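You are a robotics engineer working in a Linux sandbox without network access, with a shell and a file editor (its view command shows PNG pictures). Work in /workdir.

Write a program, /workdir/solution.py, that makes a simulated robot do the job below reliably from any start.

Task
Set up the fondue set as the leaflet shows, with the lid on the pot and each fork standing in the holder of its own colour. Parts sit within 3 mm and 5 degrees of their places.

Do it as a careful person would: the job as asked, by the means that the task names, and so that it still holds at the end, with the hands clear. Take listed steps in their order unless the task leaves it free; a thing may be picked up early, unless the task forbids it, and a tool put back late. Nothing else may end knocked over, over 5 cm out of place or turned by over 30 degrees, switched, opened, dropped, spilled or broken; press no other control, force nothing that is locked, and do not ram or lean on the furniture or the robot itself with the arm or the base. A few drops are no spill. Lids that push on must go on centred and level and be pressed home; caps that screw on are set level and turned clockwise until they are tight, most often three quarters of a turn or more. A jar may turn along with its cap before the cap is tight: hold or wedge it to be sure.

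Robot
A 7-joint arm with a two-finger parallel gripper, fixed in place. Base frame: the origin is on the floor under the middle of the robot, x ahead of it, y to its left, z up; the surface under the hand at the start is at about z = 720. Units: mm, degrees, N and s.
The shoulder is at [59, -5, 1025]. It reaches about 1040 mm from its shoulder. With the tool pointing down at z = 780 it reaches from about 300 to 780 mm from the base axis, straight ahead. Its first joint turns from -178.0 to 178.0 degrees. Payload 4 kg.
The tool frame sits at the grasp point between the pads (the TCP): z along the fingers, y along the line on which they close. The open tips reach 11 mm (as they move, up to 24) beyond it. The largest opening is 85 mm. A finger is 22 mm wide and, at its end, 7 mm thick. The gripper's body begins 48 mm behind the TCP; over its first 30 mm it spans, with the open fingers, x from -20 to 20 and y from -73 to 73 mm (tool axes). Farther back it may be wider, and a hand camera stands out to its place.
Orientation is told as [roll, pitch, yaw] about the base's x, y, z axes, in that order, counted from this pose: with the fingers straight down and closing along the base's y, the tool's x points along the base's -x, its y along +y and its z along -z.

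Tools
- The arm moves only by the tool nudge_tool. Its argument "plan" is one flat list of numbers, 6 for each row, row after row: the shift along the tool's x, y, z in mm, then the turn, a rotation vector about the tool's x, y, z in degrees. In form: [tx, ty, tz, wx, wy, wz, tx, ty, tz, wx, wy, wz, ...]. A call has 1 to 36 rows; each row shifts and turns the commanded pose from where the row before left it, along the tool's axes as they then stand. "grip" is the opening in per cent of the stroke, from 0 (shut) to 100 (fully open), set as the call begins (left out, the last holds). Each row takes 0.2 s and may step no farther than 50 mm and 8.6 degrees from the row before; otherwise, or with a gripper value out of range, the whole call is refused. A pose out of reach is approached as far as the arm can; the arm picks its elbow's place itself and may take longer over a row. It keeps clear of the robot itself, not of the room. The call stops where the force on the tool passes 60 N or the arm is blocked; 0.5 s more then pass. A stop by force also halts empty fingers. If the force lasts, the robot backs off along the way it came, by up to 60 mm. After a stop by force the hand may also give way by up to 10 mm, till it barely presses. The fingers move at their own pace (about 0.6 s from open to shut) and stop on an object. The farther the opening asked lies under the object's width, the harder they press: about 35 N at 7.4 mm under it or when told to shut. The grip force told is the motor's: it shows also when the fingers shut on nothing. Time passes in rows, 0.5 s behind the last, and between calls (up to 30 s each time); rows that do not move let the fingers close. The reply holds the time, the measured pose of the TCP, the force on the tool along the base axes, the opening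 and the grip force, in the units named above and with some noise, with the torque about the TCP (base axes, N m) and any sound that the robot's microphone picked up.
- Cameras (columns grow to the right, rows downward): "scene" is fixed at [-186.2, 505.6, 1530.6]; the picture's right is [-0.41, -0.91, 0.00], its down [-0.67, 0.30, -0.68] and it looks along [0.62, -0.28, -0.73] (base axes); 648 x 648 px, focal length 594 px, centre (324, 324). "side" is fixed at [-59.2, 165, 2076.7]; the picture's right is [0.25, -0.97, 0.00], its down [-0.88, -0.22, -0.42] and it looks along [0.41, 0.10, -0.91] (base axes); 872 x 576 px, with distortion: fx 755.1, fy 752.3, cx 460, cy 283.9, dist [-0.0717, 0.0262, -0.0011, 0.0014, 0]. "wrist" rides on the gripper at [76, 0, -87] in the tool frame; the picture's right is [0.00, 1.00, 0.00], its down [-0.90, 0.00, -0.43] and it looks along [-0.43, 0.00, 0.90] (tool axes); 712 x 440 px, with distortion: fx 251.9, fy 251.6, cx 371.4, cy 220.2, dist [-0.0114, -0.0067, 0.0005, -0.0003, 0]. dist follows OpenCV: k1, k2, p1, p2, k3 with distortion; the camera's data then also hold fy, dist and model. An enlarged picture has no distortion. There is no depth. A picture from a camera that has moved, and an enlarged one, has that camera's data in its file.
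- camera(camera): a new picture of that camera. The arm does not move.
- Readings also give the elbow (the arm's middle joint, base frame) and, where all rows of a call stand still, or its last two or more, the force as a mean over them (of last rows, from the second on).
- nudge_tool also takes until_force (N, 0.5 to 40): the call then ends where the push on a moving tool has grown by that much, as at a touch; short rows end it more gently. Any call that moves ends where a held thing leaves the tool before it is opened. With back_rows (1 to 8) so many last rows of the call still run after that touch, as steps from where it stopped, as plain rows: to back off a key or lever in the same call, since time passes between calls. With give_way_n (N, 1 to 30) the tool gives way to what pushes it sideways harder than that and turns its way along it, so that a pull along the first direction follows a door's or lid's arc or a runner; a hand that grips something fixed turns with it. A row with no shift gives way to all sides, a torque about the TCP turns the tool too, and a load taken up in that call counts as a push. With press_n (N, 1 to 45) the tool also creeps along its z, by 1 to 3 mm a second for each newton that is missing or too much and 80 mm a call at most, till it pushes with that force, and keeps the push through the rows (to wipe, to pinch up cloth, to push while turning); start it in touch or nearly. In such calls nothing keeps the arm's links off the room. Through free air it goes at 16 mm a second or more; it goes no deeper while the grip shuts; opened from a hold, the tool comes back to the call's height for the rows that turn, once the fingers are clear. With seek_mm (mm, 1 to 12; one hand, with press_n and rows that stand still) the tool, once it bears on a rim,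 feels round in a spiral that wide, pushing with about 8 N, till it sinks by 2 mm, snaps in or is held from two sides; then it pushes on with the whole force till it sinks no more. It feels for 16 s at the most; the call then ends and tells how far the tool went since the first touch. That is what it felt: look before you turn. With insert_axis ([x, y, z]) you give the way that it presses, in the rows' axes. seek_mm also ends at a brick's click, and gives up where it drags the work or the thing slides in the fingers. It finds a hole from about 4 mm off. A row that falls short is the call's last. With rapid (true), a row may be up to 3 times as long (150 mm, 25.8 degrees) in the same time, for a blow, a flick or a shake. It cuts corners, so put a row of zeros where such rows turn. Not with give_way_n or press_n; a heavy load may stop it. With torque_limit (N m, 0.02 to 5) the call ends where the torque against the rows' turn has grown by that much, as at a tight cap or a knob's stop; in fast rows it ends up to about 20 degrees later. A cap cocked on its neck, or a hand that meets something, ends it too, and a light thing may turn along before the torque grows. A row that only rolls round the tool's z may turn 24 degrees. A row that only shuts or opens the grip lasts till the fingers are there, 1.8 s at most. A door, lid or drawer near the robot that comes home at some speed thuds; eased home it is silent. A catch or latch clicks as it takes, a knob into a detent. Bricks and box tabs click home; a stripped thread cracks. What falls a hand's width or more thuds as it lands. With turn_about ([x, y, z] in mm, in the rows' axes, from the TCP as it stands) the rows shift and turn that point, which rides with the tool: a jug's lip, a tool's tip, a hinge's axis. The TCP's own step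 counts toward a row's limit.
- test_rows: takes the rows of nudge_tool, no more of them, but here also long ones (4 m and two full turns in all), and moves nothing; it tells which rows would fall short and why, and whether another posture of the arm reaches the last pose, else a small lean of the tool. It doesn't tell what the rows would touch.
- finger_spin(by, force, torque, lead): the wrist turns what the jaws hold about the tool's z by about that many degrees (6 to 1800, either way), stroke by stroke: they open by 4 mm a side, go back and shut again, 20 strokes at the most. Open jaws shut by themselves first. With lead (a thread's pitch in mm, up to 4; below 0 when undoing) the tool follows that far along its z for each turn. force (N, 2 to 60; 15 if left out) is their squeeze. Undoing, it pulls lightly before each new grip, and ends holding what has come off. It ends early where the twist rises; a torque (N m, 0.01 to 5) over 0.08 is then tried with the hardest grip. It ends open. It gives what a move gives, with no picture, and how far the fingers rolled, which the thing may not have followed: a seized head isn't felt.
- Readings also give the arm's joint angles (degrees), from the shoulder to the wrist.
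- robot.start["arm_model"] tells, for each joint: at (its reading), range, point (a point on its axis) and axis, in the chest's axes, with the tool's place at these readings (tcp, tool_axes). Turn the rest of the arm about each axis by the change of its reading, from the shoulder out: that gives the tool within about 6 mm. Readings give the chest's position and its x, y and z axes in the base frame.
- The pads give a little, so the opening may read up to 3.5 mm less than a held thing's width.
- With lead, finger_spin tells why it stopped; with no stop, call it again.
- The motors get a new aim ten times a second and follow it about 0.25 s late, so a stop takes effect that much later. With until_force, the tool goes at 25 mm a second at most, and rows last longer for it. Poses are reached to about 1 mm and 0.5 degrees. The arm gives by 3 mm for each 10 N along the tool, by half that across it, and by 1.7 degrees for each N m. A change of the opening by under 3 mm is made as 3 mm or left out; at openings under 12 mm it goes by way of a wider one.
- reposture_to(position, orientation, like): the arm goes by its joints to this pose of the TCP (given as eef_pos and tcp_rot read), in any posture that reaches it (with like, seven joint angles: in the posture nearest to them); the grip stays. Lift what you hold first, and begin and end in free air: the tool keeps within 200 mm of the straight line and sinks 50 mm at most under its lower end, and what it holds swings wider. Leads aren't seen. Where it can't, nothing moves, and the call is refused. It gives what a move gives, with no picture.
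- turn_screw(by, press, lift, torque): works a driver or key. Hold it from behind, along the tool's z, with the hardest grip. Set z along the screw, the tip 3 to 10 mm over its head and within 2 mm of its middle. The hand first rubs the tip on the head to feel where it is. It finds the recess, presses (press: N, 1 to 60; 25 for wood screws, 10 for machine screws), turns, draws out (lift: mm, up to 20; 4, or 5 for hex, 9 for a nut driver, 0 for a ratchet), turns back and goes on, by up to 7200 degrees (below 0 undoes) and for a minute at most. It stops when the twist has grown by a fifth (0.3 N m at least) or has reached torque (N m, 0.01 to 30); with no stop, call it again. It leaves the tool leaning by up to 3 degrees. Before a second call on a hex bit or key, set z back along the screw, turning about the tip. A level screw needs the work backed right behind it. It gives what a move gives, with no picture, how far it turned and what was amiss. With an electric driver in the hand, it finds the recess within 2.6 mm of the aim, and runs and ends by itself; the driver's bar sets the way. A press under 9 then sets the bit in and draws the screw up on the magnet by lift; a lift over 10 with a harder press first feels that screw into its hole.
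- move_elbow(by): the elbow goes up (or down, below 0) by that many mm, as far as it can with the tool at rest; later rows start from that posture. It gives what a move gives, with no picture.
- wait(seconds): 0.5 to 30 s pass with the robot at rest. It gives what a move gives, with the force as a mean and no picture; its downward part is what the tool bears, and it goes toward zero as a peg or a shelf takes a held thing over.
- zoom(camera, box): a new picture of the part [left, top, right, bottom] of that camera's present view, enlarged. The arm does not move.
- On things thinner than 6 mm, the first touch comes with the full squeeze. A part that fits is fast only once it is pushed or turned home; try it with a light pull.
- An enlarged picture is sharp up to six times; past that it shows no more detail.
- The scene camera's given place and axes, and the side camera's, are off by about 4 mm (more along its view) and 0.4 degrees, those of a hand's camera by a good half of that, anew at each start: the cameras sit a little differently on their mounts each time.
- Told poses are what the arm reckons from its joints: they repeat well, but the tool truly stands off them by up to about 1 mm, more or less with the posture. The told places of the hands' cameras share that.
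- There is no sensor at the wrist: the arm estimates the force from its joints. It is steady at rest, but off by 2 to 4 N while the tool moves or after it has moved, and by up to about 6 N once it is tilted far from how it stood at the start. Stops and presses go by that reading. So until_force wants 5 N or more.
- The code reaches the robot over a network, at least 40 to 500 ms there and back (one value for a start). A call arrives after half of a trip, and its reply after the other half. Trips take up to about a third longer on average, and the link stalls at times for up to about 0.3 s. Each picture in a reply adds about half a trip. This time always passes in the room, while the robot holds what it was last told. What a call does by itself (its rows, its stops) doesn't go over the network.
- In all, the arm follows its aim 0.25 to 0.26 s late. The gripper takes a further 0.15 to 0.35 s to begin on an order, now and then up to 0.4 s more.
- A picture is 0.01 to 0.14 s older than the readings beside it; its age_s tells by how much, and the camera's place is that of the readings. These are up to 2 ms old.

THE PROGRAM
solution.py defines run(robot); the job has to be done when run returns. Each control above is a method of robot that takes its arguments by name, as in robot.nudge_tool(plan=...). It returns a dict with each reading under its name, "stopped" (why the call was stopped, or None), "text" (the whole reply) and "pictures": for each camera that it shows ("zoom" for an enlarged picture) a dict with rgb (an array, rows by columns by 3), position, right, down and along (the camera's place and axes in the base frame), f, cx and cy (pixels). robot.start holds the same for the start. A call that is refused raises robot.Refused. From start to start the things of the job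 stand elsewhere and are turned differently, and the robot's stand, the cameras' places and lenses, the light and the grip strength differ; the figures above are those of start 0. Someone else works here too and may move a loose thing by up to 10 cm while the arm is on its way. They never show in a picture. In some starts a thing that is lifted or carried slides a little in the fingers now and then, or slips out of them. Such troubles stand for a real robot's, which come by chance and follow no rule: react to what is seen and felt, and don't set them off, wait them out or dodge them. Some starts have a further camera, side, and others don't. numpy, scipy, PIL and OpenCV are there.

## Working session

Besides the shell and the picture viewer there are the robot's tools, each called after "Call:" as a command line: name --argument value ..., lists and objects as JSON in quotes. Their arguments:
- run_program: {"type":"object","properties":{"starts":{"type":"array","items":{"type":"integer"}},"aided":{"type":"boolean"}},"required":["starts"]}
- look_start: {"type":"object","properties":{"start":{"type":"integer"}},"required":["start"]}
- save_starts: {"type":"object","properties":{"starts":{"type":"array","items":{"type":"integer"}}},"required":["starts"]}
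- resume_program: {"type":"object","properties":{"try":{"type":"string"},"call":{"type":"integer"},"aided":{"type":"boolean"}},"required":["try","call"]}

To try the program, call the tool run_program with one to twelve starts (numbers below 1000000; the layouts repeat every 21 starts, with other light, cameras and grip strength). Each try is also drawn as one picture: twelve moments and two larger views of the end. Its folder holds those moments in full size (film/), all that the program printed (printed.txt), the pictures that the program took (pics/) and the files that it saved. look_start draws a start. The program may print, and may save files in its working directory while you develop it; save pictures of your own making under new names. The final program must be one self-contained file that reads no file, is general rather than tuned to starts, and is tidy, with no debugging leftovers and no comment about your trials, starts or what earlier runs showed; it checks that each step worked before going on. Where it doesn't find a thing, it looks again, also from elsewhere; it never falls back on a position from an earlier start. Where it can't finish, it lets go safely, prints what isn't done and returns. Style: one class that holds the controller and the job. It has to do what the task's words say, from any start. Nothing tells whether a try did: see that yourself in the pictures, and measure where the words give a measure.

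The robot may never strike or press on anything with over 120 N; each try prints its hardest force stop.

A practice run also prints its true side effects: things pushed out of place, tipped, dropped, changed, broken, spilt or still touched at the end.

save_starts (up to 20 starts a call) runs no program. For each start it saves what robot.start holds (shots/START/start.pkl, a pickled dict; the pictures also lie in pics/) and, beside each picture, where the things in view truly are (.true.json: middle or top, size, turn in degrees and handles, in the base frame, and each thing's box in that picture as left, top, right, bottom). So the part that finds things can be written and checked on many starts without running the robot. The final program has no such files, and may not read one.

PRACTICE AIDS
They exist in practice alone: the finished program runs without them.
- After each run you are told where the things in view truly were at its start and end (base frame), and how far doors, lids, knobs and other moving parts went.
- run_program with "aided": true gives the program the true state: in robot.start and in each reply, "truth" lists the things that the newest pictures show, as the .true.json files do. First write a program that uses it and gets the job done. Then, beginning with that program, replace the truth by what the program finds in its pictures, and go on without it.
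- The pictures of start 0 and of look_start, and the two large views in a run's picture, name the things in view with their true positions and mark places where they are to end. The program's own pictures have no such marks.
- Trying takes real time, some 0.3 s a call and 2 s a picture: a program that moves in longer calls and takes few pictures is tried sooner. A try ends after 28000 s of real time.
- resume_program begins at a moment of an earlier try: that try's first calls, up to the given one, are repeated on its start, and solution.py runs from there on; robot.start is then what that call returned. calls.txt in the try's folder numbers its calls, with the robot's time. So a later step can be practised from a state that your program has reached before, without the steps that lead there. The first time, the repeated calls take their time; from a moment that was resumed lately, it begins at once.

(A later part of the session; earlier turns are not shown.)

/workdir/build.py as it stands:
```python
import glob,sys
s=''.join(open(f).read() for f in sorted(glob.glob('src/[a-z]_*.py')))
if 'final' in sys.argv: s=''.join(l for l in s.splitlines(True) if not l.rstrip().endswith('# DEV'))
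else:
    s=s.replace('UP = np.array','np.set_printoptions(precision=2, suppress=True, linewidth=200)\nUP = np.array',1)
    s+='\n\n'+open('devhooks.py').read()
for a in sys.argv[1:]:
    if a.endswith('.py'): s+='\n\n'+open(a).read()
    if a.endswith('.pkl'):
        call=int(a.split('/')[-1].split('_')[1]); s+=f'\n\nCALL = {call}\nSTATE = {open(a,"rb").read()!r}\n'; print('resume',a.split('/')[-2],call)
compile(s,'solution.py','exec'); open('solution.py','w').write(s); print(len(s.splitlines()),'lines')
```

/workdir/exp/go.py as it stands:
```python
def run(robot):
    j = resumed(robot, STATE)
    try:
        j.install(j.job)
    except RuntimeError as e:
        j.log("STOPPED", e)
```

Call:
resume_program --try "037_start122" --call 131

```text
start 122: the program ran to its end; ended at 366 s after 42 calls; force stops 0; side effects: none; picture: runs/052_start122/film.png
truly, at the start (base frame, mm): fondue stand base middle [549.0, 245.0, 749.0], turned -45.0 degrees; burner cup middle [360.0, 202.0, 734.0], turned 36.0 degrees; fuel tin middle [435.0, 98.0, 738.0], turned -37.0 degrees; flame collar middle [524.0, 39.0, 728.0], turned 131.0 degrees; bowed leg middle [524.0, 537.0, 781.0], turned 40.0 degrees; bowed leg middle [557.0, 497.0, 781.0], turned 40.0 degrees; bowed leg middle [591.0, 458.0, 781.0], turned 40.0 degrees; pot ring middle [415.0, 411.0, 725.0], turned -28.0 degrees; fondue pot middle [829.0, 79.0, 751.0], turned -48.0 degrees; pot lid middle [656.0, -13.0, 740.0], turned 41.0 degrees; red fondue fork middle [285.0, 335.0, 808.0], turned -38.0 degrees; yellow fondue fork middle [224.0, 326.0, 808.0], turned -38.0 degrees; green fondue fork middle [319.0, 308.0, 808.0], turned -38.0 degrees; blue fondue fork middle [258.0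, 300.0, 808.0], turned -38.0 degrees; white fondue fork middle [292.0, 274.0, 808.0], turned -38.0 degrees; orange fondue fork middle [251.0, 361.0, 808.0], turned -38.0 degrees
truly, at the end (base frame, mm): fondue stand base middle [549.0, 245.0, 749.0], turned -45.0 degrees; burner cup middle [550.0, 245.0, 743.0], turned 67.0 degrees; fuel tin middle [550.0, 245.0, 751.0], turned -22.0 degrees; flame collar middle [550.0, 245.0, 765.0], turned 135.0 degrees; bowed leg middle [524.0, 537.0, 781.0], turned 40.0 degrees; bowed leg middle [558.0, 498.0, 781.0], turned 40.0 degrees; bowed leg middle [620.0, 226.0, 778.0], turned -15.0 degrees; pot ring middle [415.0, 411.0, 725.0], turned -28.0 degrees; fondue pot middle [829.0, 79.0, 751.0], turned -48.0 degrees; pot lid middle [656.0, -13.0, 740.0], turned 41.0 degrees; red fondue fork middle [285.0, 335.0, 808.0], turned -38.0 degrees; yellow fondue fork middle [224.0, 326.0, 808.0], turned -38.0 degrees; green fondue fork middle [319.0, 308.0, 808.0], turned -38.0 degrees; blue fondue fork middle [258.0, 300.0, 808.0], turned -38.0 degrees; white fondue fork middle [292.0, 274.0, 808.0], turned -38.0 degrees; orange fondue fork middle [251.0, 361.0, 808.0], turned -38.0 degrees
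```

```bash
cd /workdir && grep -E "grasp|spare|LOST|placed|UNSEATED|STOPPED|NOT HOME" $(ls -d runs/0* | tail -1)/log.txt | cut -c1-200; python3 build.py exp/go.py runs/040_start144/state_290_try_orange_fork.pkl
```

```text
 283.6 #133 grasp first leg twist -46.29 lean 19.7 bend 55.16 width 10 cost 0.0
 296.7 #140 spare [(38, [435.0, 137.0, 730.0], 75), (33, [401.0, 211.0, 730.0], 75), (28, [497.0, 42.0, 730.0], 75), (27, [368.0, 189.0, 730.0], 75)]
 325.9 #154 UNSEATED first leg [ 94.82  -6.    -2.16 -53.39  56.03  75.81] 
 325.9 #154 grasp first leg twist -59.12 lean 40.79 bend 72.46 width 10 cost 0.0
 365.5 #173 placed first leg [-0.1   0.27  0.05 -0.21  2.54 -0.05] 
resume 040_start144 290
1819 lines
```

Call:
resume_program --try "040_start144" --call 290

```text
start 144: the program ran to its end; ended at 732 s after 42 calls; force stops 0; side effects: none; picture: runs/053_start144/film.png
truly, at the start (base frame, mm): fondue stand base middle [527.0, 241.0, 749.0], turned -48.0 degrees; burner cup middle [309.0, 211.0, 734.0], turned -154.0 degrees; fuel tin middle [362.0, 144.0, 738.0], turned -38.0 degrees; flame collar middle [397.0, 64.0, 728.0], turned -45.0 degrees; bowed leg middle [438.0, 575.0, 781.0], turned 39.0 degrees; bowed leg middle [470.0, 534.0, 781.0], turned 39.0 degrees; bowed leg middle [503.0, 494.0, 781.0], turned 39.0 degrees; pot ring middle [362.0, 426.0, 725.0], turned -142.0 degrees; fondue pot middle [757.0, 60.0, 751.0], turned 152.0 degrees; pot lid middle [578.0, -39.0, 740.0], turned 0.0 degrees; red fondue fork middle [242.0, 334.0, 808.0], turned -49.0 degrees; yellow fondue fork middle [180.0, 338.0, 808.0], turned -49.0 degrees; green fondue fork middle [270.0, 302.0, 808.0], turned -49.0 degrees; blue fondue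 fork middle [208.0, 305.0, 808.0], turned -49.0 degrees; white fondue fork middle [237.0, 273.0, 808.0], turned -49.0 degrees; orange fondue fork middle [213.0, 367.0, 808.0], turned -49.0 degrees
truly, at the end (base frame, mm): fondue stand base middle [527.0, 241.0, 749.0], turned -48.0 degrees; burner cup middle [527.0, 242.0, 743.0], turned -141.0 degrees; fuel tin middle [527.0, 241.0, 751.0], turned -26.0 degrees; flame collar middle [526.0, 241.0, 765.0], turned -48.0 degrees; bowed leg middle [474.0, 194.0, 778.0], turned -138.0 degrees; bowed leg middle [512.0, 311.0, 778.0], turned 102.0 degrees; bowed leg middle [595.0, 219.0, 778.0], turned -18.0 degrees; pot ring middle [526.0, 250.0, 819.0], turned -168.0 degrees; fondue pot middle [527.0, 241.0, 849.0], turned -139.0 degrees; pot lid middle [527.0, 240.0, 894.0], turned 27.0 degrees; red fondue fork middle [459.0, 313.0, 811.0], turned 177.0 degrees; yellow fondue fork middle [180.0, 337.0, 808.0], turned -49.0 degrees; green fondue fork middle [428.0, 235.0, 811.0], turned -138.0 degrees; blue fondue fork middle [515.0, 143.0, 812.0], turned -138.0 degrees; white fondue fork middle [559.0, 141.0, 812.0], turned 84.0 degrees; orange fondue fork middle [596.0, 169.0, 811.0], turned 174.0 degrees
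```

```bash
cd /workdir && grep -E "grasp|spare|LOST|placed|UNSEATED|STOPPED|NOT HOME" $(ls -d runs/0* | tail -1)/log.txt | cut -c1-200
```

```text
 634.1 #292 grasp orange fork twist -5.24 lean 0.04 bend 29.45 width 13 cost 0.0
 649.6 #299 spare [(25, [758.0, 141.0, 727.0], 90), (25, [812.0, 192.0, 727.0], 90), (25, [675.0, 181.0, 727.0], 90), (25, [696.0, 301.0, 727.0], 90)]
 685.5 #314 UNSEATED orange fork [ 105.57 -126.67   -2.11    2.36  -90.03    2.36] 
 685.5 #314 grasp orange fork twist 39.7 lean 34.05 bend 27.4 width 13 cost 0.0
 731.1 #332 placed orange fork [-1.09 -0.21  0.41 -1.64 -2.06 -0.01] 
```

```bash
cd /workdir && python3 build.py final && awk 'length>120' solution.py; grep -nE "DEV|self\.log|self\.draw|truly|pickle|open\(|checkpoint|truth" solution.py; python3 /tmp/unused.py; diff final_v1.py solution.py; cp solution.py final_v2.py
```

```text
1659 lines
unused global ['__init__']
undefined set()
self attrs undefined set() never read set()
414a415,420
> def by_ends(length, tips):
>     """Grasps of a round part that lies on its side with its x axis up, the tips that far over its own axis."""
>     return [pinch(tips * UP, yaw, 0, length, 25, level(length / 2 * UP, roll) @ turn("y", 90))
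>             for yaw in (-90, 90) for roll in (0, -20, 20, -40, 40)]
> 
> 
444,445c450,452
<                     + askew(FALLEN["cup"][0][0], [-3], 17, 54, (0, 35, 45, 55)), 22, 45, 7, 15),
<     "tin": handling(across(26.5, 45) + askew(FALLEN["tin"][0][0], [-11], 13, 45, (0, 45, 55)), 24, 40, 25, 15),
---
>                     + askew(FALLEN["cup"][0][0], [-3], 17, 54, (0, 35, 45, 55)) + by_ends(28, 10), 22, 45, 7, 15),
>     "tin": handling(across(26.5, 45) + askew(FALLEN["tin"][0][0], [-11], 13, 45, (0, 45, 55)) + by_ends(36, 4),
>                     24, 40, 25, 15),
1396,1400c1403,1417
<     def inset(self, name, pose):
<         """How far a part in that pose stays inside the stretch of table on which the things were laid out."""
<         points = np.vstack([apply(home, thing_cloud(thing))[::7] for thing, home in self.homes.items()])
<         sides = ConvexHull(points[:, :2]).equations
<         return -(apply(pose, thing_cloud(name))[:, :2] @ sides[:, :2].T + sides[:, 2]).max()
---
>     def inset(self, points):
>         """How far each point is inside the stretch of table on which the things were laid out."""
>         laid = np.vstack([apply(home, thing_cloud(thing))[::7] for thing, home in self.homes.items()])
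>         sides = ConvexHull(laid[:, :2]).equations
>         return -(points[:, :2] @ sides[:, :2].T + sides[:, 2]).max(1)
> 
>     def clearings(self, name):
>         """The places on the table, within easy reach, that leave the most room for a part."""
>         grid = self.poses["base"][:3, 3] + np.mgrid[-360:361:15, -360:361:15, 0:1].reshape(3, -1).T
>         grid = grid[[280 < distance_out(place) < 680 for place in grid]]
>         rooms = np.minimum(cKDTree(self.obstacles(name).data[:, :2]).query(grid[:, :2])[0], self.inset(grid))
>         for _ in range(6):
>             place = grid[rooms.argmax()]
>             rooms[norm(grid - place, axis=1) < 75] = 0
>             yield place
1404c1421
<         kind, table, prospects = kind_of(name), self.poses["base"][2, 3], self.prospects(name)
---
>         kind, prospects = kind_of(name), self.prospects(name)
1408,1411c1425,1426
<         for other in filter(FACES.__contains__, self.done):
<             place = np.r_[self.homes[other][:2, 3], table]
<             poses += [level(place, azimuth(place) + side) @ rest for side in (-120, -80, -40, 40, 80, 120)
<                       for rest, _ in FALLEN.get(kind, [])]
---
>         poses += [level(place, azimuth(place) + side) @ rest for place in self.clearings(name)
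>                   for side in (-120, -80, -40, 40, 80, 120) for rest, _ in FALLEN.get(kind, [])]
1417c1432,1433
<                 rating -= max((0 if kind == "leg" else ROLLING) - self.inset(name, pose), 0)
---
>                 margin = self.inset(apply(pose, thing_cloud(name))).min()
>                 rating -= max((0 if kind == "leg" else ROLLING) - margin, 0)
```

Call:
run_program --starts '[173,174,175,176,177,178,179,180,181,182,183,184]'

```text
start 173: the program ran to its end; ended at 682 s after 349 calls; force stops 0; side effects: none; picture: runs/054_start173/film.png
truly, at the start (base frame, mm): fondue stand base middle [546.0, 202.0, 749.0], turned -45.0 degrees; burner cup middle [366.0, 140.0, 734.0], turned -49.0 degrees; fuel tin middle [406.0, 84.0, 738.0], turned 48.0 degrees; flame collar middle [470.0, 4.0, 728.0], turned -74.0 degrees; bowed leg middle [439.0, 551.0, 781.0], turned 55.0 degrees; bowed leg middle [482.0, 522.0, 781.0], turned 55.0 degrees; bowed leg middle [525.0, 493.0, 781.0], turned 55.0 degrees; pot ring middle [375.0, 387.0, 725.0], turned -20.0 degrees; fondue pot middle [761.0, 91.0, 751.0], turned -51.0 degrees; pot lid middle [640.0, -96.0, 740.0], turned 155.0 degrees; red fondue fork middle [260.0, 291.0, 808.0], turned -26.0 degrees; yellow fondue fork middle [202.0, 271.0, 808.0], turned -26.0 degrees; green fondue fork middle [298.0, 272.0, 808.0], turned -26.0 degrees; blue fondue fork middle [240.0, 252.0, 808.0], turned -26.0 degrees; white fondue fork middle [279.0, 233.0, 808.0], turned -26.0 degrees; orange fondue fork middle [221.0, 310.0, 808.0], turned -26.0 degrees
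truly, at the end (base frame, mm): fondue stand base middle [546.0, 202.0, 749.0], turned -45.0 degrees; burner cup middle [547.0, 203.0, 743.0], turned -108.0 degrees; fuel tin middle [547.0, 202.0, 751.0], turned 79.0 degrees; flame collar middle [546.0, 202.0, 765.0], turned -45.0 degrees; bowed leg middle [496.0, 152.0, 778.0], turned -135.0 degrees; bowed leg middle [527.0, 271.0, 778.0], turned 105.0 degrees; bowed leg middle [615.0, 185.0, 778.0], turned -15.0 degrees; pot ring middle [540.0, 197.0, 819.0], turned -45.0 degrees; fondue pot middle [547.0, 203.0, 849.0], turned 45.0 degrees; pot lid middle [546.0, 203.0, 894.0], turned -173.0 degrees; red fondue fork middle [474.0, 274.0, 811.0], turned 90.0 degrees; yellow fondue fork middle [449.0, 240.0, 812.0], turned -13.0 degrees; green fondue fork middle [447.0, 190.0, 811.0], turned -135.0 degrees; blue fondue fork middle [536.0, 97.0, 812.0], turned 59.0 degrees; white fondue fork middle [584.0, 104.0, 812.0], turned 79.0 degrees; orange fondue fork middle [622.0, 131.0, 811.0], turned -90.0 degrees
The fondue set is set up.

start 174: the program ran to its end; ended at 580 s after 317 calls; force stops 0; side effects: none; picture: runs/054_start174/film.png
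truly, at the start (base frame, mm): fondue stand base middle [471.0, 225.0, 749.0], turned -42.0 degrees; burner cup middle [265.0, 183.0, 734.0], turned -67.0 degrees; fuel tin middle [346.0, 108.0, 738.0], turned -20.0 degrees; flame collar middle [419.0, 33.0, 728.0], turned -46.0 degrees; bowed leg middle [413.0, 568.0, 781.0], turned 42.0 degrees; bowed leg middle [447.0, 529.0, 781.0], turned 42.0 degrees; bowed leg middle [482.0, 490.0, 781.0], turned 42.0 degrees; pot ring middle [342.0, 413.0, 725.0], turned -23.0 degrees; fondue pot middle [703.0, 118.0, 751.0], turned 121.0 degrees; pot lid middle [573.0, -21.0, 740.0], turned -56.0 degrees; red fondue fork middle [254.0, 338.0, 808.0], turned -45.0 degrees; yellow fondue fork middle [192.0, 338.0, 808.0], turned -45.0 degrees; green fondue fork middle [284.0, 308.0, 808.0], turned -45.0 degrees; blue fondue fork middle [222.0, 307.0, 808.0], turned -45.0 degrees; white fondue fork middle [253.0, 277.0, 808.0], turned -45.0 degrees; orange fondue fork middle [223.0, 369.0, 808.0], turned -45.0 degrees
truly, at the end (base frame, mm): fondue stand base middle [471.0, 225.0, 749.0], turned -42.0 degrees; burner cup middle [472.0, 224.0, 743.0], turned -64.0 degrees; fuel tin middle [470.0, 225.0, 751.0], turned -32.0 degrees; flame collar middle [470.0, 225.0, 765.0], turned -12.0 degrees; bowed leg middle [423.0, 172.0, 778.0], turned -132.0 degrees; bowed leg middle [450.0, 292.0, 778.0], turned 108.0 degrees; bowed leg middle [541.0, 209.0, 778.0], turned -12.0 degrees; pot ring middle [466.0, 218.0, 819.0], turned -43.0 degrees; fondue pot middle [471.0, 225.0, 849.0], turned -133.0 degrees; pot lid middle [472.0, 226.0, 894.0], turned -24.0 degrees; red fondue fork middle [395.0, 293.0, 811.0], turned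 2.0 degrees; yellow fondue fork middle [372.0, 257.0, 812.0], turned -43.0 degrees; green fondue fork middle [369.0, 211.0, 811.0], turned -133.0 degrees; blue fondue fork middle [466.0, 123.0, 811.0], turned 62.0 degrees; white fondue fork middle [514.0, 131.0, 811.0], turned 93.0 degrees; orange fondue fork middle [546.0, 155.0, 811.0], turned -43.0 degrees
The fondue set is set up.

start 175: the program ran to its end; ended at 586 s after 308 calls; force stops 0; side effects: none; picture: runs/054_start175/film.png
truly, at the start (base frame, mm): fondue stand base middle [479.0, 316.0, 749.0], turned -45.0 degrees; burner cup middle [289.0, 244.0, 734.0], turned -52.0 degrees; fuel tin middle [376.0, 135.0, 738.0], turned 142.0 degrees; flame collar middle [436.0, 83.0, 728.0], turned -126.0 degrees; bowed leg middle [454.0, 616.0, 781.0], turned 50.0 degrees; bowed leg middle [494.0, 583.0, 781.0], turned 50.0 degrees; bowed leg middle [534.0, 550.0, 781.0], turned 50.0 degrees; pot ring middle [344.0, 486.0, 725.0], turned -28.0 degrees; fondue pot middle [720.0, 216.0, 751.0], turned -64.0 degrees; pot lid middle [569.0, 119.0, 740.0], turned -46.0 degrees; red fondue fork middle [234.0, 403.0, 808.0], turned -52.0 degrees; yellow fondue fork middle [173.0, 410.0, 808.0], turned -52.0 degrees; green fondue fork middle [260.0, 369.0, 808.0], turned -52.0 degrees; blue fondue fork middle [199.0, 376.0, 808.0], turned -52.0 degrees; white fondue fork middle [225.0, 342.0, 808.0], turned -52.0 degrees; orange fondue fork middle [207.0, 437.0, 808.0], turned -52.0 degrees
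truly, at the end (base frame, mm): fondue stand base middle [479.0, 316.0, 749.0], turned -45.0 degrees; burner cup middle [479.0, 316.0, 743.0], turned -97.0 degrees; fuel tin middle [480.0, 317.0, 751.0], turned -158.0 degrees; flame collar middle [479.0, 317.0, 765.0], turned -75.0 degrees; bowed leg middle [428.0, 266.0, 778.0], turned -135.0 degrees; bowed leg middle [460.0, 385.0, 778.0], turned 105.0 degrees; bowed leg middle [548.0, 297.0, 778.0], turned -15.0 degrees; pot ring middle [473.0, 310.0, 819.0], turned -45.0 degrees; fondue pot middle [479.0, 316.0, 849.0], turned -135.0 degrees; pot lid middle [479.0, 316.0, 894.0], turned -31.0 degrees; red fondue fork middle [403.0, 389.0, 812.0], turned 179.0 degrees; yellow fondue fork middle [383.0, 349.0, 812.0], turned -105.0 degrees; green fondue fork middle [375.0, 304.0, 812.0], turned -135.0 degrees; blue fondue fork middle [472.0, 212.0, 811.0], turned -138.0 degrees; white fondue fork middle [517.0, 219.0, 812.0], turned -75.0 degrees; orange fondue fork middle [554.0, 247.0, 811.0], turned -45.0 degrees
The fondue set is set up.

start 176: the program ran to its end; ended at 884 s after 400 calls; force stops 0; side effects: none; picture: runs/054_start176/film.png
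truly, at the start (base frame, mm): fondue stand base middle [514.0, 281.0, 749.0], turned -45.0 degrees; burner cup middle [309.0, 237.0, 734.0], turned -43.0 degrees; fuel tin middle [383.0, 158.0, 738.0], turned -165.0 degrees; flame collar middle [473.0, 68.0, 728.0], turned -71.0 degrees; bowed leg middle [472.0, 595.0, 781.0], turned 47.0 degrees; bowed leg middle [510.0, 559.0, 781.0], turned 47.0 degrees; bowed leg middle [548.0, 523.0, 781.0], turned 47.0 degrees; pot ring middle [378.0, 448.0, 725.0], turned -23.0 degrees; fondue pot middle [811.0, 166.0, 751.0], turned 124.0 degrees; pot lid middle [706.0, -20.0, 740.0], turned 172.0 degrees; red fondue fork middle [248.0, 355.0, 808.0], turned -28.0 degrees; yellow fondue fork middle [190.0, 336.0, 808.0], turned -28.0 degrees; green fondue fork middle [286.0, 335.0, 808.0], turned -28.0 degrees; blue fondue fork middle [228.0, 316.0, 808.0], turned -28.0 degrees; white fondue fork middle [265.0, 296.0, 808.0], turned -28.0 degrees; orange fondue fork middle [210.0, 375.0, 808.0], turned -28.0 degrees
truly, at the end (base frame, mm): fondue stand base middle [514.0, 281.0, 749.0], turned -45.0 degrees; burner cup middle [515.0, 281.0, 743.0], turned -28.0 degrees; fuel tin middle [513.0, 281.0, 751.0], turned -165.0 degrees; flame collar middle [513.0, 281.0, 765.0], turned -45.0 degrees; bowed leg middle [495.0, 350.0, 778.0], turned 105.0 degrees; bowed leg middle [583.0, 262.0, 778.0], turned -15.0 degrees; bowed leg middle [464.0, 230.0, 778.0], turned -135.0 degrees; pot ring middle [508.0, 275.0, 819.0], turned -45.0 degrees; fondue pot middle [515.0, 281.0, 849.0], turned -135.0 degrees; pot lid middle [515.0, 282.0, 894.0], turned -159.0 degrees; red fondue fork middle [440.0, 356.0, 812.0], turned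 0.0 degrees; yellow fondue fork middle [420.0, 312.0, 811.0], turned -149.0 degrees; green fondue fork middle [415.0, 274.0, 812.0], turned -135.0 degrees; blue fondue fork middle [504.0, 176.0, 812.0], turned 161.0 degrees; white fondue fork middle [545.0, 184.0, 811.0], turned -77.0 degrees; orange fondue fork middle [590.0, 208.0, 811.0], turned -105.0 degrees
The fondue set is set up.

start 177: the program ran to its end; ended at 653 s after 320 calls; force stops 0; side effects: none; picture: runs/054_start177/film.png
truly, at the start (base frame, mm): fondue stand base middle [488.0, 374.0, 749.0], turned -45.0 degrees; burner cup middle [243.0, 278.0, 734.0], turned 26.0 degrees; fuel tin middle [356.0, 252.0, 738.0], turned -80.0 degrees; flame collar middle [414.0, 197.0, 728.0], turned -61.0 degrees; bowed leg middle [374.0, 683.0, 781.0], turned 50.0 degrees; bowed leg middle [415.0, 650.0, 781.0], turned 50.0 degrees; bowed leg middle [455.0, 617.0, 781.0], turned 50.0 degrees; pot ring middle [305.0, 530.0, 725.0], turned -20.0 degrees; fondue pot middle [771.0, 196.0, 751.0], turned -122.0 degrees; pot lid middle [553.0, 125.0, 740.0], turned -47.0 degrees; red fondue fork middle [218.0, 444.0, 808.0], turned -45.0 degrees; yellow fondue fork middle [157.0, 444.0, 808.0], turned -45.0 degrees; green fondue fork middle [248.0, 414.0, 808.0], turned -45.0 degrees; blue fondue fork middle [187.0, 413.0, 808.0], turned -45.0 degrees; white fondue fork middle [217.0, 383.0, 808.0], turned -45.0 degrees; orange fondue fork middle [188.0, 475.0, 808.0], turned -45.0 degrees
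truly, at the end (base frame, mm): fondue stand base middle [488.0, 374.0, 749.0], turned -45.0 degrees; burner cup middle [488.0, 375.0, 743.0], turned 10.0 degrees; fuel tin middle [488.0, 374.0, 751.0], turned -65.0 degrees; flame collar middle [488.0, 374.0, 765.0], turned -45.0 degrees; bowed leg middle [437.0, 324.0, 778.0], turned -135.0 degrees; bowed leg middle [470.0, 443.0, 778.0], turned 105.0 degrees; bowed leg middle [557.0, 355.0, 778.0], turned -15.0 degrees; pot ring middle [482.0, 368.0, 819.0], turned -45.0 degrees; fondue pot middle [489.0, 374.0, 849.0], turned -134.0 degrees; pot lid middle [488.0, 373.0, 894.0], turned -17.0 degrees; red fondue fork middle [419.0, 447.0, 812.0], turned -1.0 degrees; yellow fondue fork middle [396.0, 409.0, 811.0], turned -90.0 degrees; green fondue fork middle [388.0, 368.0, 812.0], turned -136.0 degrees; blue fondue fork middle [478.0, 273.0, 811.0], turned 60.0 degrees; white fondue fork middle [526.0, 279.0, 811.0], turned -76.0 degrees; orange fondue fork middle [558.0, 302.0, 812.0], turned -91.0 degrees
The fondue set is set up.

start 178: the program ran to its end; ended at 584 s after 306 calls; force stops 0; side effects: none; picture: runs/054_start178/film.png
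truly, at the start (base frame, mm): fondue stand base middle [587.0, 205.0, 749.0], turned -47.0 degrees; burner cup middle [355.0, 152.0, 734.0], turned -160.0 degrees; fuel tin middle [437.0, 81.0, 738.0], turned 177.0 degrees; flame collar middle [694.0, 344.0, 728.0], turned 78.0 degrees; bowed leg middle [539.0, 528.0, 781.0], turned 41.0 degrees; bowed leg middle [573.0, 489.0, 781.0], turned 41.0 degrees; bowed leg middle [608.0, 450.0, 781.0], turned 41.0 degrees; pot ring middle [448.0, 385.0, 725.0], turned -19.0 degrees; fondue pot middle [810.0, 64.0, 751.0], turned 177.0 degrees; pot lid middle [647.0, -54.0, 740.0], turned 38.0 degrees; red fondue fork middle [360.0, 303.0, 808.0], turned -45.0 degrees; yellow fondue fork middle [298.0, 302.0, 808.0], turned -45.0 degrees; green fondue fork middle [390.0, 272.0, 808.0], turned -45.0 degrees; blue fondue fork middle [328.0, 272.0, 808.0], turned -45.0 degrees; white fondue fork middle [359.0, 242.0, 808.0], turned -45.0 degrees; orange fondue fork middle [329.0, 333.0, 808.0], turned -45.0 degrees
truly, at the end (base frame, mm): fondue stand base middle [587.0, 205.0, 749.0], turned -47.0 degrees; burner cup middle [587.0, 204.0, 743.0], turned -148.0 degrees; flame collar middle [587.0, 205.0, 765.0], turned 73.0 degrees; bowed leg middle [534.0, 156.0, 778.0], turned -137.0 degrees; bowed leg middle [571.0, 274.0, 778.0], turned 103.0 degrees; bowed leg middle [655.0, 183.0, 778.0], turned -17.0 degrees; pot ring middle [580.0, 199.0, 819.0], turned -47.0 degrees; fondue pot middle [587.0, 205.0, 849.0], turned -137.0 degrees; pot lid middle [587.0, 204.0, 894.0], turned 65.0 degrees; red fondue fork middle [518.0, 276.0, 811.0], turned -2.0 degrees; yellow fondue fork middle [492.0, 247.0, 812.0], turned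 -47.0 degrees; green fondue fork middle [484.0, 199.0, 811.0], turned -137.0 degrees; blue fondue fork middle [576.0, 101.0, 811.0], turned 42.0 degrees; white fondue fork middle [616.0, 107.0, 812.0], turned -78.0 degrees; orange fondue fork middle [659.0, 128.0, 812.0], turned 72.0 degrees; fork block middle [347.0, 290.0, 743.0], turned -45.0 degrees
The fondue set is set up.

start 179: the program ran to its end; ended at 537 s after 281 calls; force stops 0; side effects: none; picture: runs/054_start179/film.png
truly, at the start (base frame, mm): fondue stand base middle [585.0, 210.0, 749.0], turned -45.0 degrees; burner cup middle [404.0, 148.0, 734.0], turned 41.0 degrees; fuel tin middle [313.0, 186.0, 738.0], turned 128.0 degrees; flame collar middle [509.0, 40.0, 728.0], turned -45.0 degrees; bowed leg middle [557.0, 502.0, 781.0], turned 53.0 degrees; bowed leg middle [599.0, 470.0, 781.0], turned 53.0 degrees; bowed leg middle [640.0, 439.0, 781.0], turned 53.0 degrees; pot ring middle [448.0, 377.0, 725.0], turned -23.0 degrees; fondue pot middle [861.0, 93.0, 751.0], turned -172.0 degrees; pot lid middle [681.0, -93.0, 740.0], turned -2.0 degrees; red fondue fork middle [351.0, 300.0, 808.0], turned -38.0 degrees; yellow fondue fork middle [290.0, 292.0, 808.0], turned -38.0 degrees; green fondue fork middle [385.0, 273.0, 808.0], turned -38.0 degrees; blue fondue fork middle [324.0, 265.0, 808.0], turned -38.0 degrees; white fondue fork middle [357.0, 239.0, 808.0], turned -38.0 degrees; orange fondue fork middle [317.0, 326.0, 808.0], turned -38.0 degrees
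truly, at the end (base frame, mm): fondue stand base middle [585.0, 210.0, 749.0], turned -45.0 degrees; burner cup middle [585.0, 210.0, 743.0], turned 90.0 degrees; fuel tin middle [586.0, 209.0, 751.0], turned 8.0 degrees; flame collar middle [585.0, 210.0, 765.0], turned -45.0 degrees; bowed leg middle [575.0, 11.0, 725.0], turned -20.0 degrees; bowed leg middle [566.0, 280.0, 778.0], turned 105.0 degrees; bowed leg middle [655.0, 191.0, 778.0], turned -15.0 degrees; pot ring middle [448.0, 377.0, 725.0], turned -23.0 degrees; fondue pot middle [861.0, 93.0, 751.0], turned -172.0 degrees; pot lid middle [681.0, -93.0, 740.0], turned -2.0 degrees; red fondue fork middle [351.0, 300.0, 808.0], turned -38.0 degrees; yellow fondue fork middle [290.0, 292.0, 808.0], turned -38.0 degrees; green fondue fork middle [385.0, 273.0, 808.0], turned -38.0 degrees; blue fondue fork middle [324.0, 265.0, 808.0], turned -38.0 degrees; white fondue fork middle [357.0, 239.0, 808.0], turned -38.0 degrees; orange fondue fork middle [317.0, 326.0, 808.0], turned -38.0 degrees
Stopped: the third leg could not be put in its place.
Not in place: third leg, ring, pot, lid, red fork, orange fork, yellow fork, green fork, blue fork, white fork.

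start 180: the program ran to its end; ended at 680 s after 322 calls; force stops 0; side effects: none; picture: runs/054_start180/film.png
truly, at the start (base frame, mm): fondue stand base middle [566.0, 233.0, 749.0], turned -45.0 degrees; burner cup middle [344.0, 203.0, 734.0], turned 133.0 degrees; fuel tin middle [415.0, 140.0, 738.0], turned -67.0 degrees; flame collar middle [496.0, 51.0, 728.0], turned 57.0 degrees; bowed leg middle [553.0, 534.0, 781.0], turned 41.0 degrees; bowed leg middle [587.0, 495.0, 781.0], turned 41.0 degrees; bowed leg middle [621.0, 456.0, 781.0], turned 41.0 degrees; pot ring middle [408.0, 423.0, 725.0], turned -25.0 degrees; fondue pot middle [791.0, 132.0, 751.0], turned -119.0 degrees; pot lid middle [656.0, -33.0, 740.0], turned 111.0 degrees; red fondue fork middle [314.0, 340.0, 808.0], turned -48.0 degrees; yellow fondue fork middle [253.0, 342.0, 808.0], turned -48.0 degrees; green fondue fork middle [343.0, 308.0, 808.0], turned -48.0 degrees; blue fondue fork middle [281.0, 310.0, 808.0], turned -48.0 degrees; white fondue fork middle [310.0, 278.0, 808.0], turned -48.0 degrees; orange fondue fork middle [285.0, 372.0, 808.0], turned -48.0 degrees
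truly, at the end (base frame, mm): fondue stand base middle [566.0, 233.0, 749.0], turned -45.0 degrees; burner cup middle [567.0, 233.0, 743.0], turned 148.0 degrees; fuel tin middle [566.0, 233.0, 751.0], turned -65.0 degrees; flame collar middle [566.0, 233.0, 765.0], turned 75.0 degrees; bowed leg middle [516.0, 183.0, 778.0], turned -135.0 degrees; bowed leg middle [549.0, 302.0, 778.0], turned 105.0 degrees; bowed leg middle [635.0, 214.0, 778.0], turned -15.0 degrees; pot ring middle [561.0, 227.0, 819.0], turned -45.0 degrees; fondue pot middle [567.0, 233.0, 849.0], turned -135.0 degrees; pot lid middle [567.0, 233.0, 894.0], turned 140.0 degrees; red fondue fork middle [495.0, 302.0, 811.0], turned 177.0 degrees; yellow fondue fork middle [472.0, 272.0, 811.0], turned -31.0 degrees; green fondue fork middle [462.0, 227.0, 811.0], turned -135.0 degrees; blue fondue fork middle [560.0, 131.0, 812.0], turned -135.0 degrees; white fondue fork middle [602.0, 133.0, 812.0], turned -75.0 degrees; orange fondue fork middle [638.0, 157.0, 812.0], turned -90.0 degrees
The fondue set is set up.

start 181: the program ran to its end; ended at 551 s after 311 calls; force stops 0; side effects: none; picture: runs/054_start181/film.png
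truly, at the start (base frame, mm): fondue stand base middle [508.0, 378.0, 749.0], turned -46.0 degrees; burner cup middle [212.0, 375.0, 734.0], turned -145.0 degrees; fuel tin middle [324.0, 330.0, 738.0], turned -69.0 degrees; flame collar middle [445.0, 193.0, 728.0], turned -72.0 degrees; bowed leg middle [435.0, 697.0, 781.0], turned 42.0 degrees; bowed leg middle [470.0, 658.0, 781.0], turned 42.0 degrees; bowed leg middle [505.0, 620.0, 781.0], turned 42.0 degrees; pot ring middle [335.0, 566.0, 725.0], turned -47.0 degrees; fondue pot middle [762.0, 207.0, 751.0], turned 7.0 degrees; pot lid middle [551.0, 105.0, 740.0], turned 47.0 degrees; red fondue fork middle [254.0, 480.0, 808.0], turned -45.0 degrees; yellow fondue fork middle [192.0, 479.0, 808.0], turned -45.0 degrees; green fondue fork middle [284.0, 449.0, 808.0], turned -45.0 degrees; blue fondue fork middle [222.0, 449.0, 808.0], turned -45.0 degrees; white fondue fork middle [253.0, 418.0, 808.0], turned -45.0 degrees; orange fondue fork middle [223.0, 510.0, 808.0], turned -45.0 degrees
truly, at the end (base frame, mm): fondue stand base middle [508.0, 378.0, 749.0], turned -46.0 degrees; burner cup middle [509.0, 378.0, 743.0], turned 108.0 degrees; fuel tin middle [508.0, 378.0, 751.0], turned -85.0 degrees; flame collar middle [509.0, 378.0, 765.0], turned -46.0 degrees; bowed leg middle [457.0, 329.0, 778.0], turned -136.0 degrees; bowed leg middle [491.0, 448.0, 778.0], turned 104.0 degrees; bowed leg middle [577.0, 359.0, 778.0], turned -16.0 degrees; pot ring middle [502.0, 372.0, 819.0], turned -46.0 degrees; fondue pot middle [509.0, 379.0, 849.0], turned 44.0 degrees; pot lid middle [509.0, 378.0, 894.0], turned 76.0 degrees; red fondue fork middle [438.0, 455.0, 811.0], turned -1.0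 degrees; yellow fondue fork middle [412.0, 415.0, 811.0], turned -91.0 degrees; green fondue fork middle [404.0, 369.0, 812.0], turned 44.0 degrees; blue fondue fork middle [502.0, 278.0, 812.0], turned 58.0 degrees; white fondue fork middle [545.0, 283.0, 811.0], turned 104.0 degrees; orange fondue fork middle [583.0, 304.0, 811.0], turned -91.0 degrees
The fondue set is set up.

start 182: the program ran to its end; ended at 552 s after 306 calls; force stops 0; side effects: none; picture: runs/054_start182/film.png
truly, at the start (base frame, mm): fondue stand base middle [474.0, 285.0, 749.0], turned -42.0 degrees; burner cup middle [241.0, 249.0, 734.0], turned 166.0 degrees; fuel tin middle [285.0, 181.0, 738.0], turned -47.0 degrees; flame collar middle [365.0, 100.0, 728.0], turned -49.0 degrees; bowed leg middle [386.0, 605.0, 781.0], turned 40.0 degrees; bowed leg middle [419.0, 566.0, 781.0], turned 40.0 degrees; bowed leg middle [453.0, 526.0, 781.0], turned 40.0 degrees; pot ring middle [305.0, 458.0, 725.0], turned -25.0 degrees; fondue pot middle [711.0, 147.0, 751.0], turned 122.0 degrees; pot lid middle [532.0, 40.0, 740.0], turned -128.0 degrees; red fondue fork middle [201.0, 383.0, 808.0], turned -47.0 degrees; yellow fondue fork middle [139.0, 385.0, 808.0], turned -47.0 degrees; green fondue fork middle [230.0, 352.0, 808.0], turned -47.0 degrees; blue fondue fork middle [169.0, 353.0, 808.0], turned -47.0 degrees; white fondue fork middle [198.0, 322.0, 808.0], turned -47.0 degrees; orange fondue fork middle [171.0, 415.0, 808.0], turned -47.0 degrees
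truly, at the end (base frame, mm): fondue stand base middle [474.0, 285.0, 749.0], turned -42.0 degrees; burner cup middle [475.0, 285.0, 743.0], turned -176.0 degrees; fuel tin middle [474.0, 285.0, 751.0], turned -75.0 degrees; flame collar middle [474.0, 285.0, 765.0], turned -42.0 degrees; bowed leg middle [426.0, 232.0, 778.0], turned -132.0 degrees; bowed leg middle [452.0, 352.0, 778.0], turned 108.0 degrees; bowed leg middle [544.0, 270.0, 778.0], turned -12.0 degrees; pot ring middle [469.0, 278.0, 819.0], turned -42.0 degrees; fondue pot middle [475.0, 285.0, 849.0], turned -133.0 degrees; pot lid middle [475.0, 285.0, 894.0], turned -95.0 degrees; red fondue fork middle [397.0, 357.0, 811.0], turned 1.0 degrees; yellow fondue fork middle [373.0, 316.0, 812.0], turned -178.0 degrees; green fondue fork middle [373.0, 271.0, 811.0], turned -133.0 degrees; blue fondue fork middle [474.0, 183.0, 812.0], turned -177.0 degrees; white fondue fork middle [511.0, 189.0, 811.0], turned 120.0 degrees; orange fondue fork middle [550.0, 217.0, 811.0], turned -102.0 degrees
The fondue set is set up.

start 183: the program ran to its end; ended at 592 s after 313 calls; force stops 0; side effects: none; picture: runs/054_start183/film.png
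truly, at the start (base frame, mm): fondue stand base middle [452.0, 271.0, 749.0], turned -46.0 degrees; burner cup middle [234.0, 225.0, 734.0], turned -51.0 degrees; fuel tin middle [310.0, 179.0, 738.0], turned -56.0 degrees; flame collar middle [372.0, 115.0, 728.0], turned 50.0 degrees; bowed leg middle [408.0, 590.0, 781.0], turned 47.0 degrees; bowed leg middle [446.0, 555.0, 781.0], turned 47.0 degrees; bowed leg middle [484.0, 519.0, 781.0], turned 47.0 degrees; pot ring middle [320.0, 452.0, 725.0], turned 55.0 degrees; fondue pot middle [654.0, 100.0, 751.0], turned 35.0 degrees; pot lid middle [479.0, -22.0, 740.0], turned -59.0 degrees; red fondue fork middle [203.0, 361.0, 808.0], turned -47.0 degrees; yellow fondue fork middle [141.0, 362.0, 808.0], turned -47.0 degrees; green fondue fork middle [232.0, 329.0, 808.0], turned -47.0 degrees; blue fondue fork middle [171.0, 331.0, 808.0], turned -47.0 degrees; white fondue fork middle [200.0, 299.0, 808.0], turned -47.0 degrees; orange fondue fork middle [173.0, 392.0, 808.0], turned -47.0 degrees
truly, at the end (base frame, mm): fondue stand base middle [452.0, 271.0, 749.0], turned -46.0 degrees; burner cup middle [452.0, 271.0, 743.0], turned -37.0 degrees; fuel tin middle [451.0, 271.0, 751.0], turned -57.0 degrees; flame collar middle [451.0, 271.0, 765.0], turned 44.0 degrees; bowed leg middle [401.0, 221.0, 778.0], turned -136.0 degrees; bowed leg middle [434.0, 340.0, 778.0], turned 104.0 degrees; bowed leg middle [520.0, 252.0, 778.0], turned -16.0 degrees; pot ring middle [460.0, 269.0, 819.0], turned 74.0 degrees; fondue pot middle [452.0, 272.0, 849.0], turned 44.0 degrees; pot lid middle [452.0, 271.0, 894.0], turned -29.0 degrees; red fondue fork middle [381.0, 345.0, 811.0], turned -1.0 degrees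; yellow fondue fork middle [356.0, 307.0, 811.0], turned -91.0 degrees; green fondue fork middle [346.0, 263.0, 812.0], turned 59.0 degrees; blue fondue fork middle [439.0, 167.0, 812.0], turned -136.0 degrees; white fondue fork middle [485.0, 175.0, 811.0], turned 89.0 degrees; orange fondue fork middle [523.0, 199.0, 811.0], turned -91.0 degrees
The fondue set is set up.

start 184: the program ran to its end; ended at 594 s after 308 calls; force stops 0; side effects: none; picture: runs/054_start184/film.png
truly, at the start (base frame, mm): fondue stand base middle [479.0, 245.0, 749.0], turned -45.0 degrees; burner cup middle [212.0, 213.0, 734.0], turned -33.0 degrees; fuel tin middle [290.0, 177.0, 738.0], turned 21.0 degrees; flame collar middle [496.0, 22.0, 728.0], turned -18.0 degrees; bowed leg middle [444.0, 571.0, 781.0], turned 42.0 degrees; bowed leg middle [479.0, 532.0, 781.0], turned 42.0 degrees; bowed leg middle [513.0, 494.0, 781.0], turned 42.0 degrees; pot ring middle [342.0, 413.0, 725.0], turned -23.0 degrees; fondue pot middle [790.0, 67.0, 751.0], turned -19.0 degrees; pot lid middle [607.0, -59.0, 740.0], turned -35.0 degrees; red fondue fork middle [254.0, 338.0, 808.0], turned -45.0 degrees; yellow fondue fork middle [192.0, 338.0, 808.0], turned -45.0 degrees; green fondue fork middle [284.0, 308.0, 808.0], turned -45.0 degrees; blue fondue fork middle [222.0, 307.0, 808.0], turned -45.0 degrees; white fondue fork middle [253.0, 277.0, 808.0], turned -45.0 degrees; orange fondue fork middle [223.0, 369.0, 808.0], turned -45.0 degrees
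truly, at the end (base frame, mm): fondue stand base middle [479.0, 245.0, 749.0], turned -45.0 degrees; burner cup middle [479.0, 246.0, 743.0], turned 132.0 degrees; fuel tin middle [479.0, 246.0, 751.0], turned 34.0 degrees; flame collar middle [479.0, 246.0, 765.0], turned 15.0 degrees; bowed leg middle [428.0, 195.0, 778.0], turned -135.0 degrees; bowed leg middle [460.0, 315.0, 778.0], turned 105.0 degrees; bowed leg middle [547.0, 227.0, 778.0], turned -15.0 degrees; pot ring middle [473.0, 240.0, 819.0], turned -45.0 degrees; fondue pot middle [480.0, 246.0, 849.0], turned 45.0 degrees; pot lid middle [479.0, 246.0, 894.0], turned -2.0 degrees; red fondue fork middle [407.0, 317.0, 811.0], turned 0.0 degrees; yellow fondue fork middle [383.0, 277.0, 812.0], turned -90.0 degrees; green fondue fork middle [374.0, 235.0, 812.0], turned -135.0 degrees; blue fondue fork middle [474.0, 145.0, 812.0], turned 60.0 degrees; white fondue fork middle [517.0, 150.0, 811.0], turned 92.0 degrees; orange fondue fork middle [550.0, 173.0, 811.0], turned -63.0 degrees
The fondue set is set up.
```

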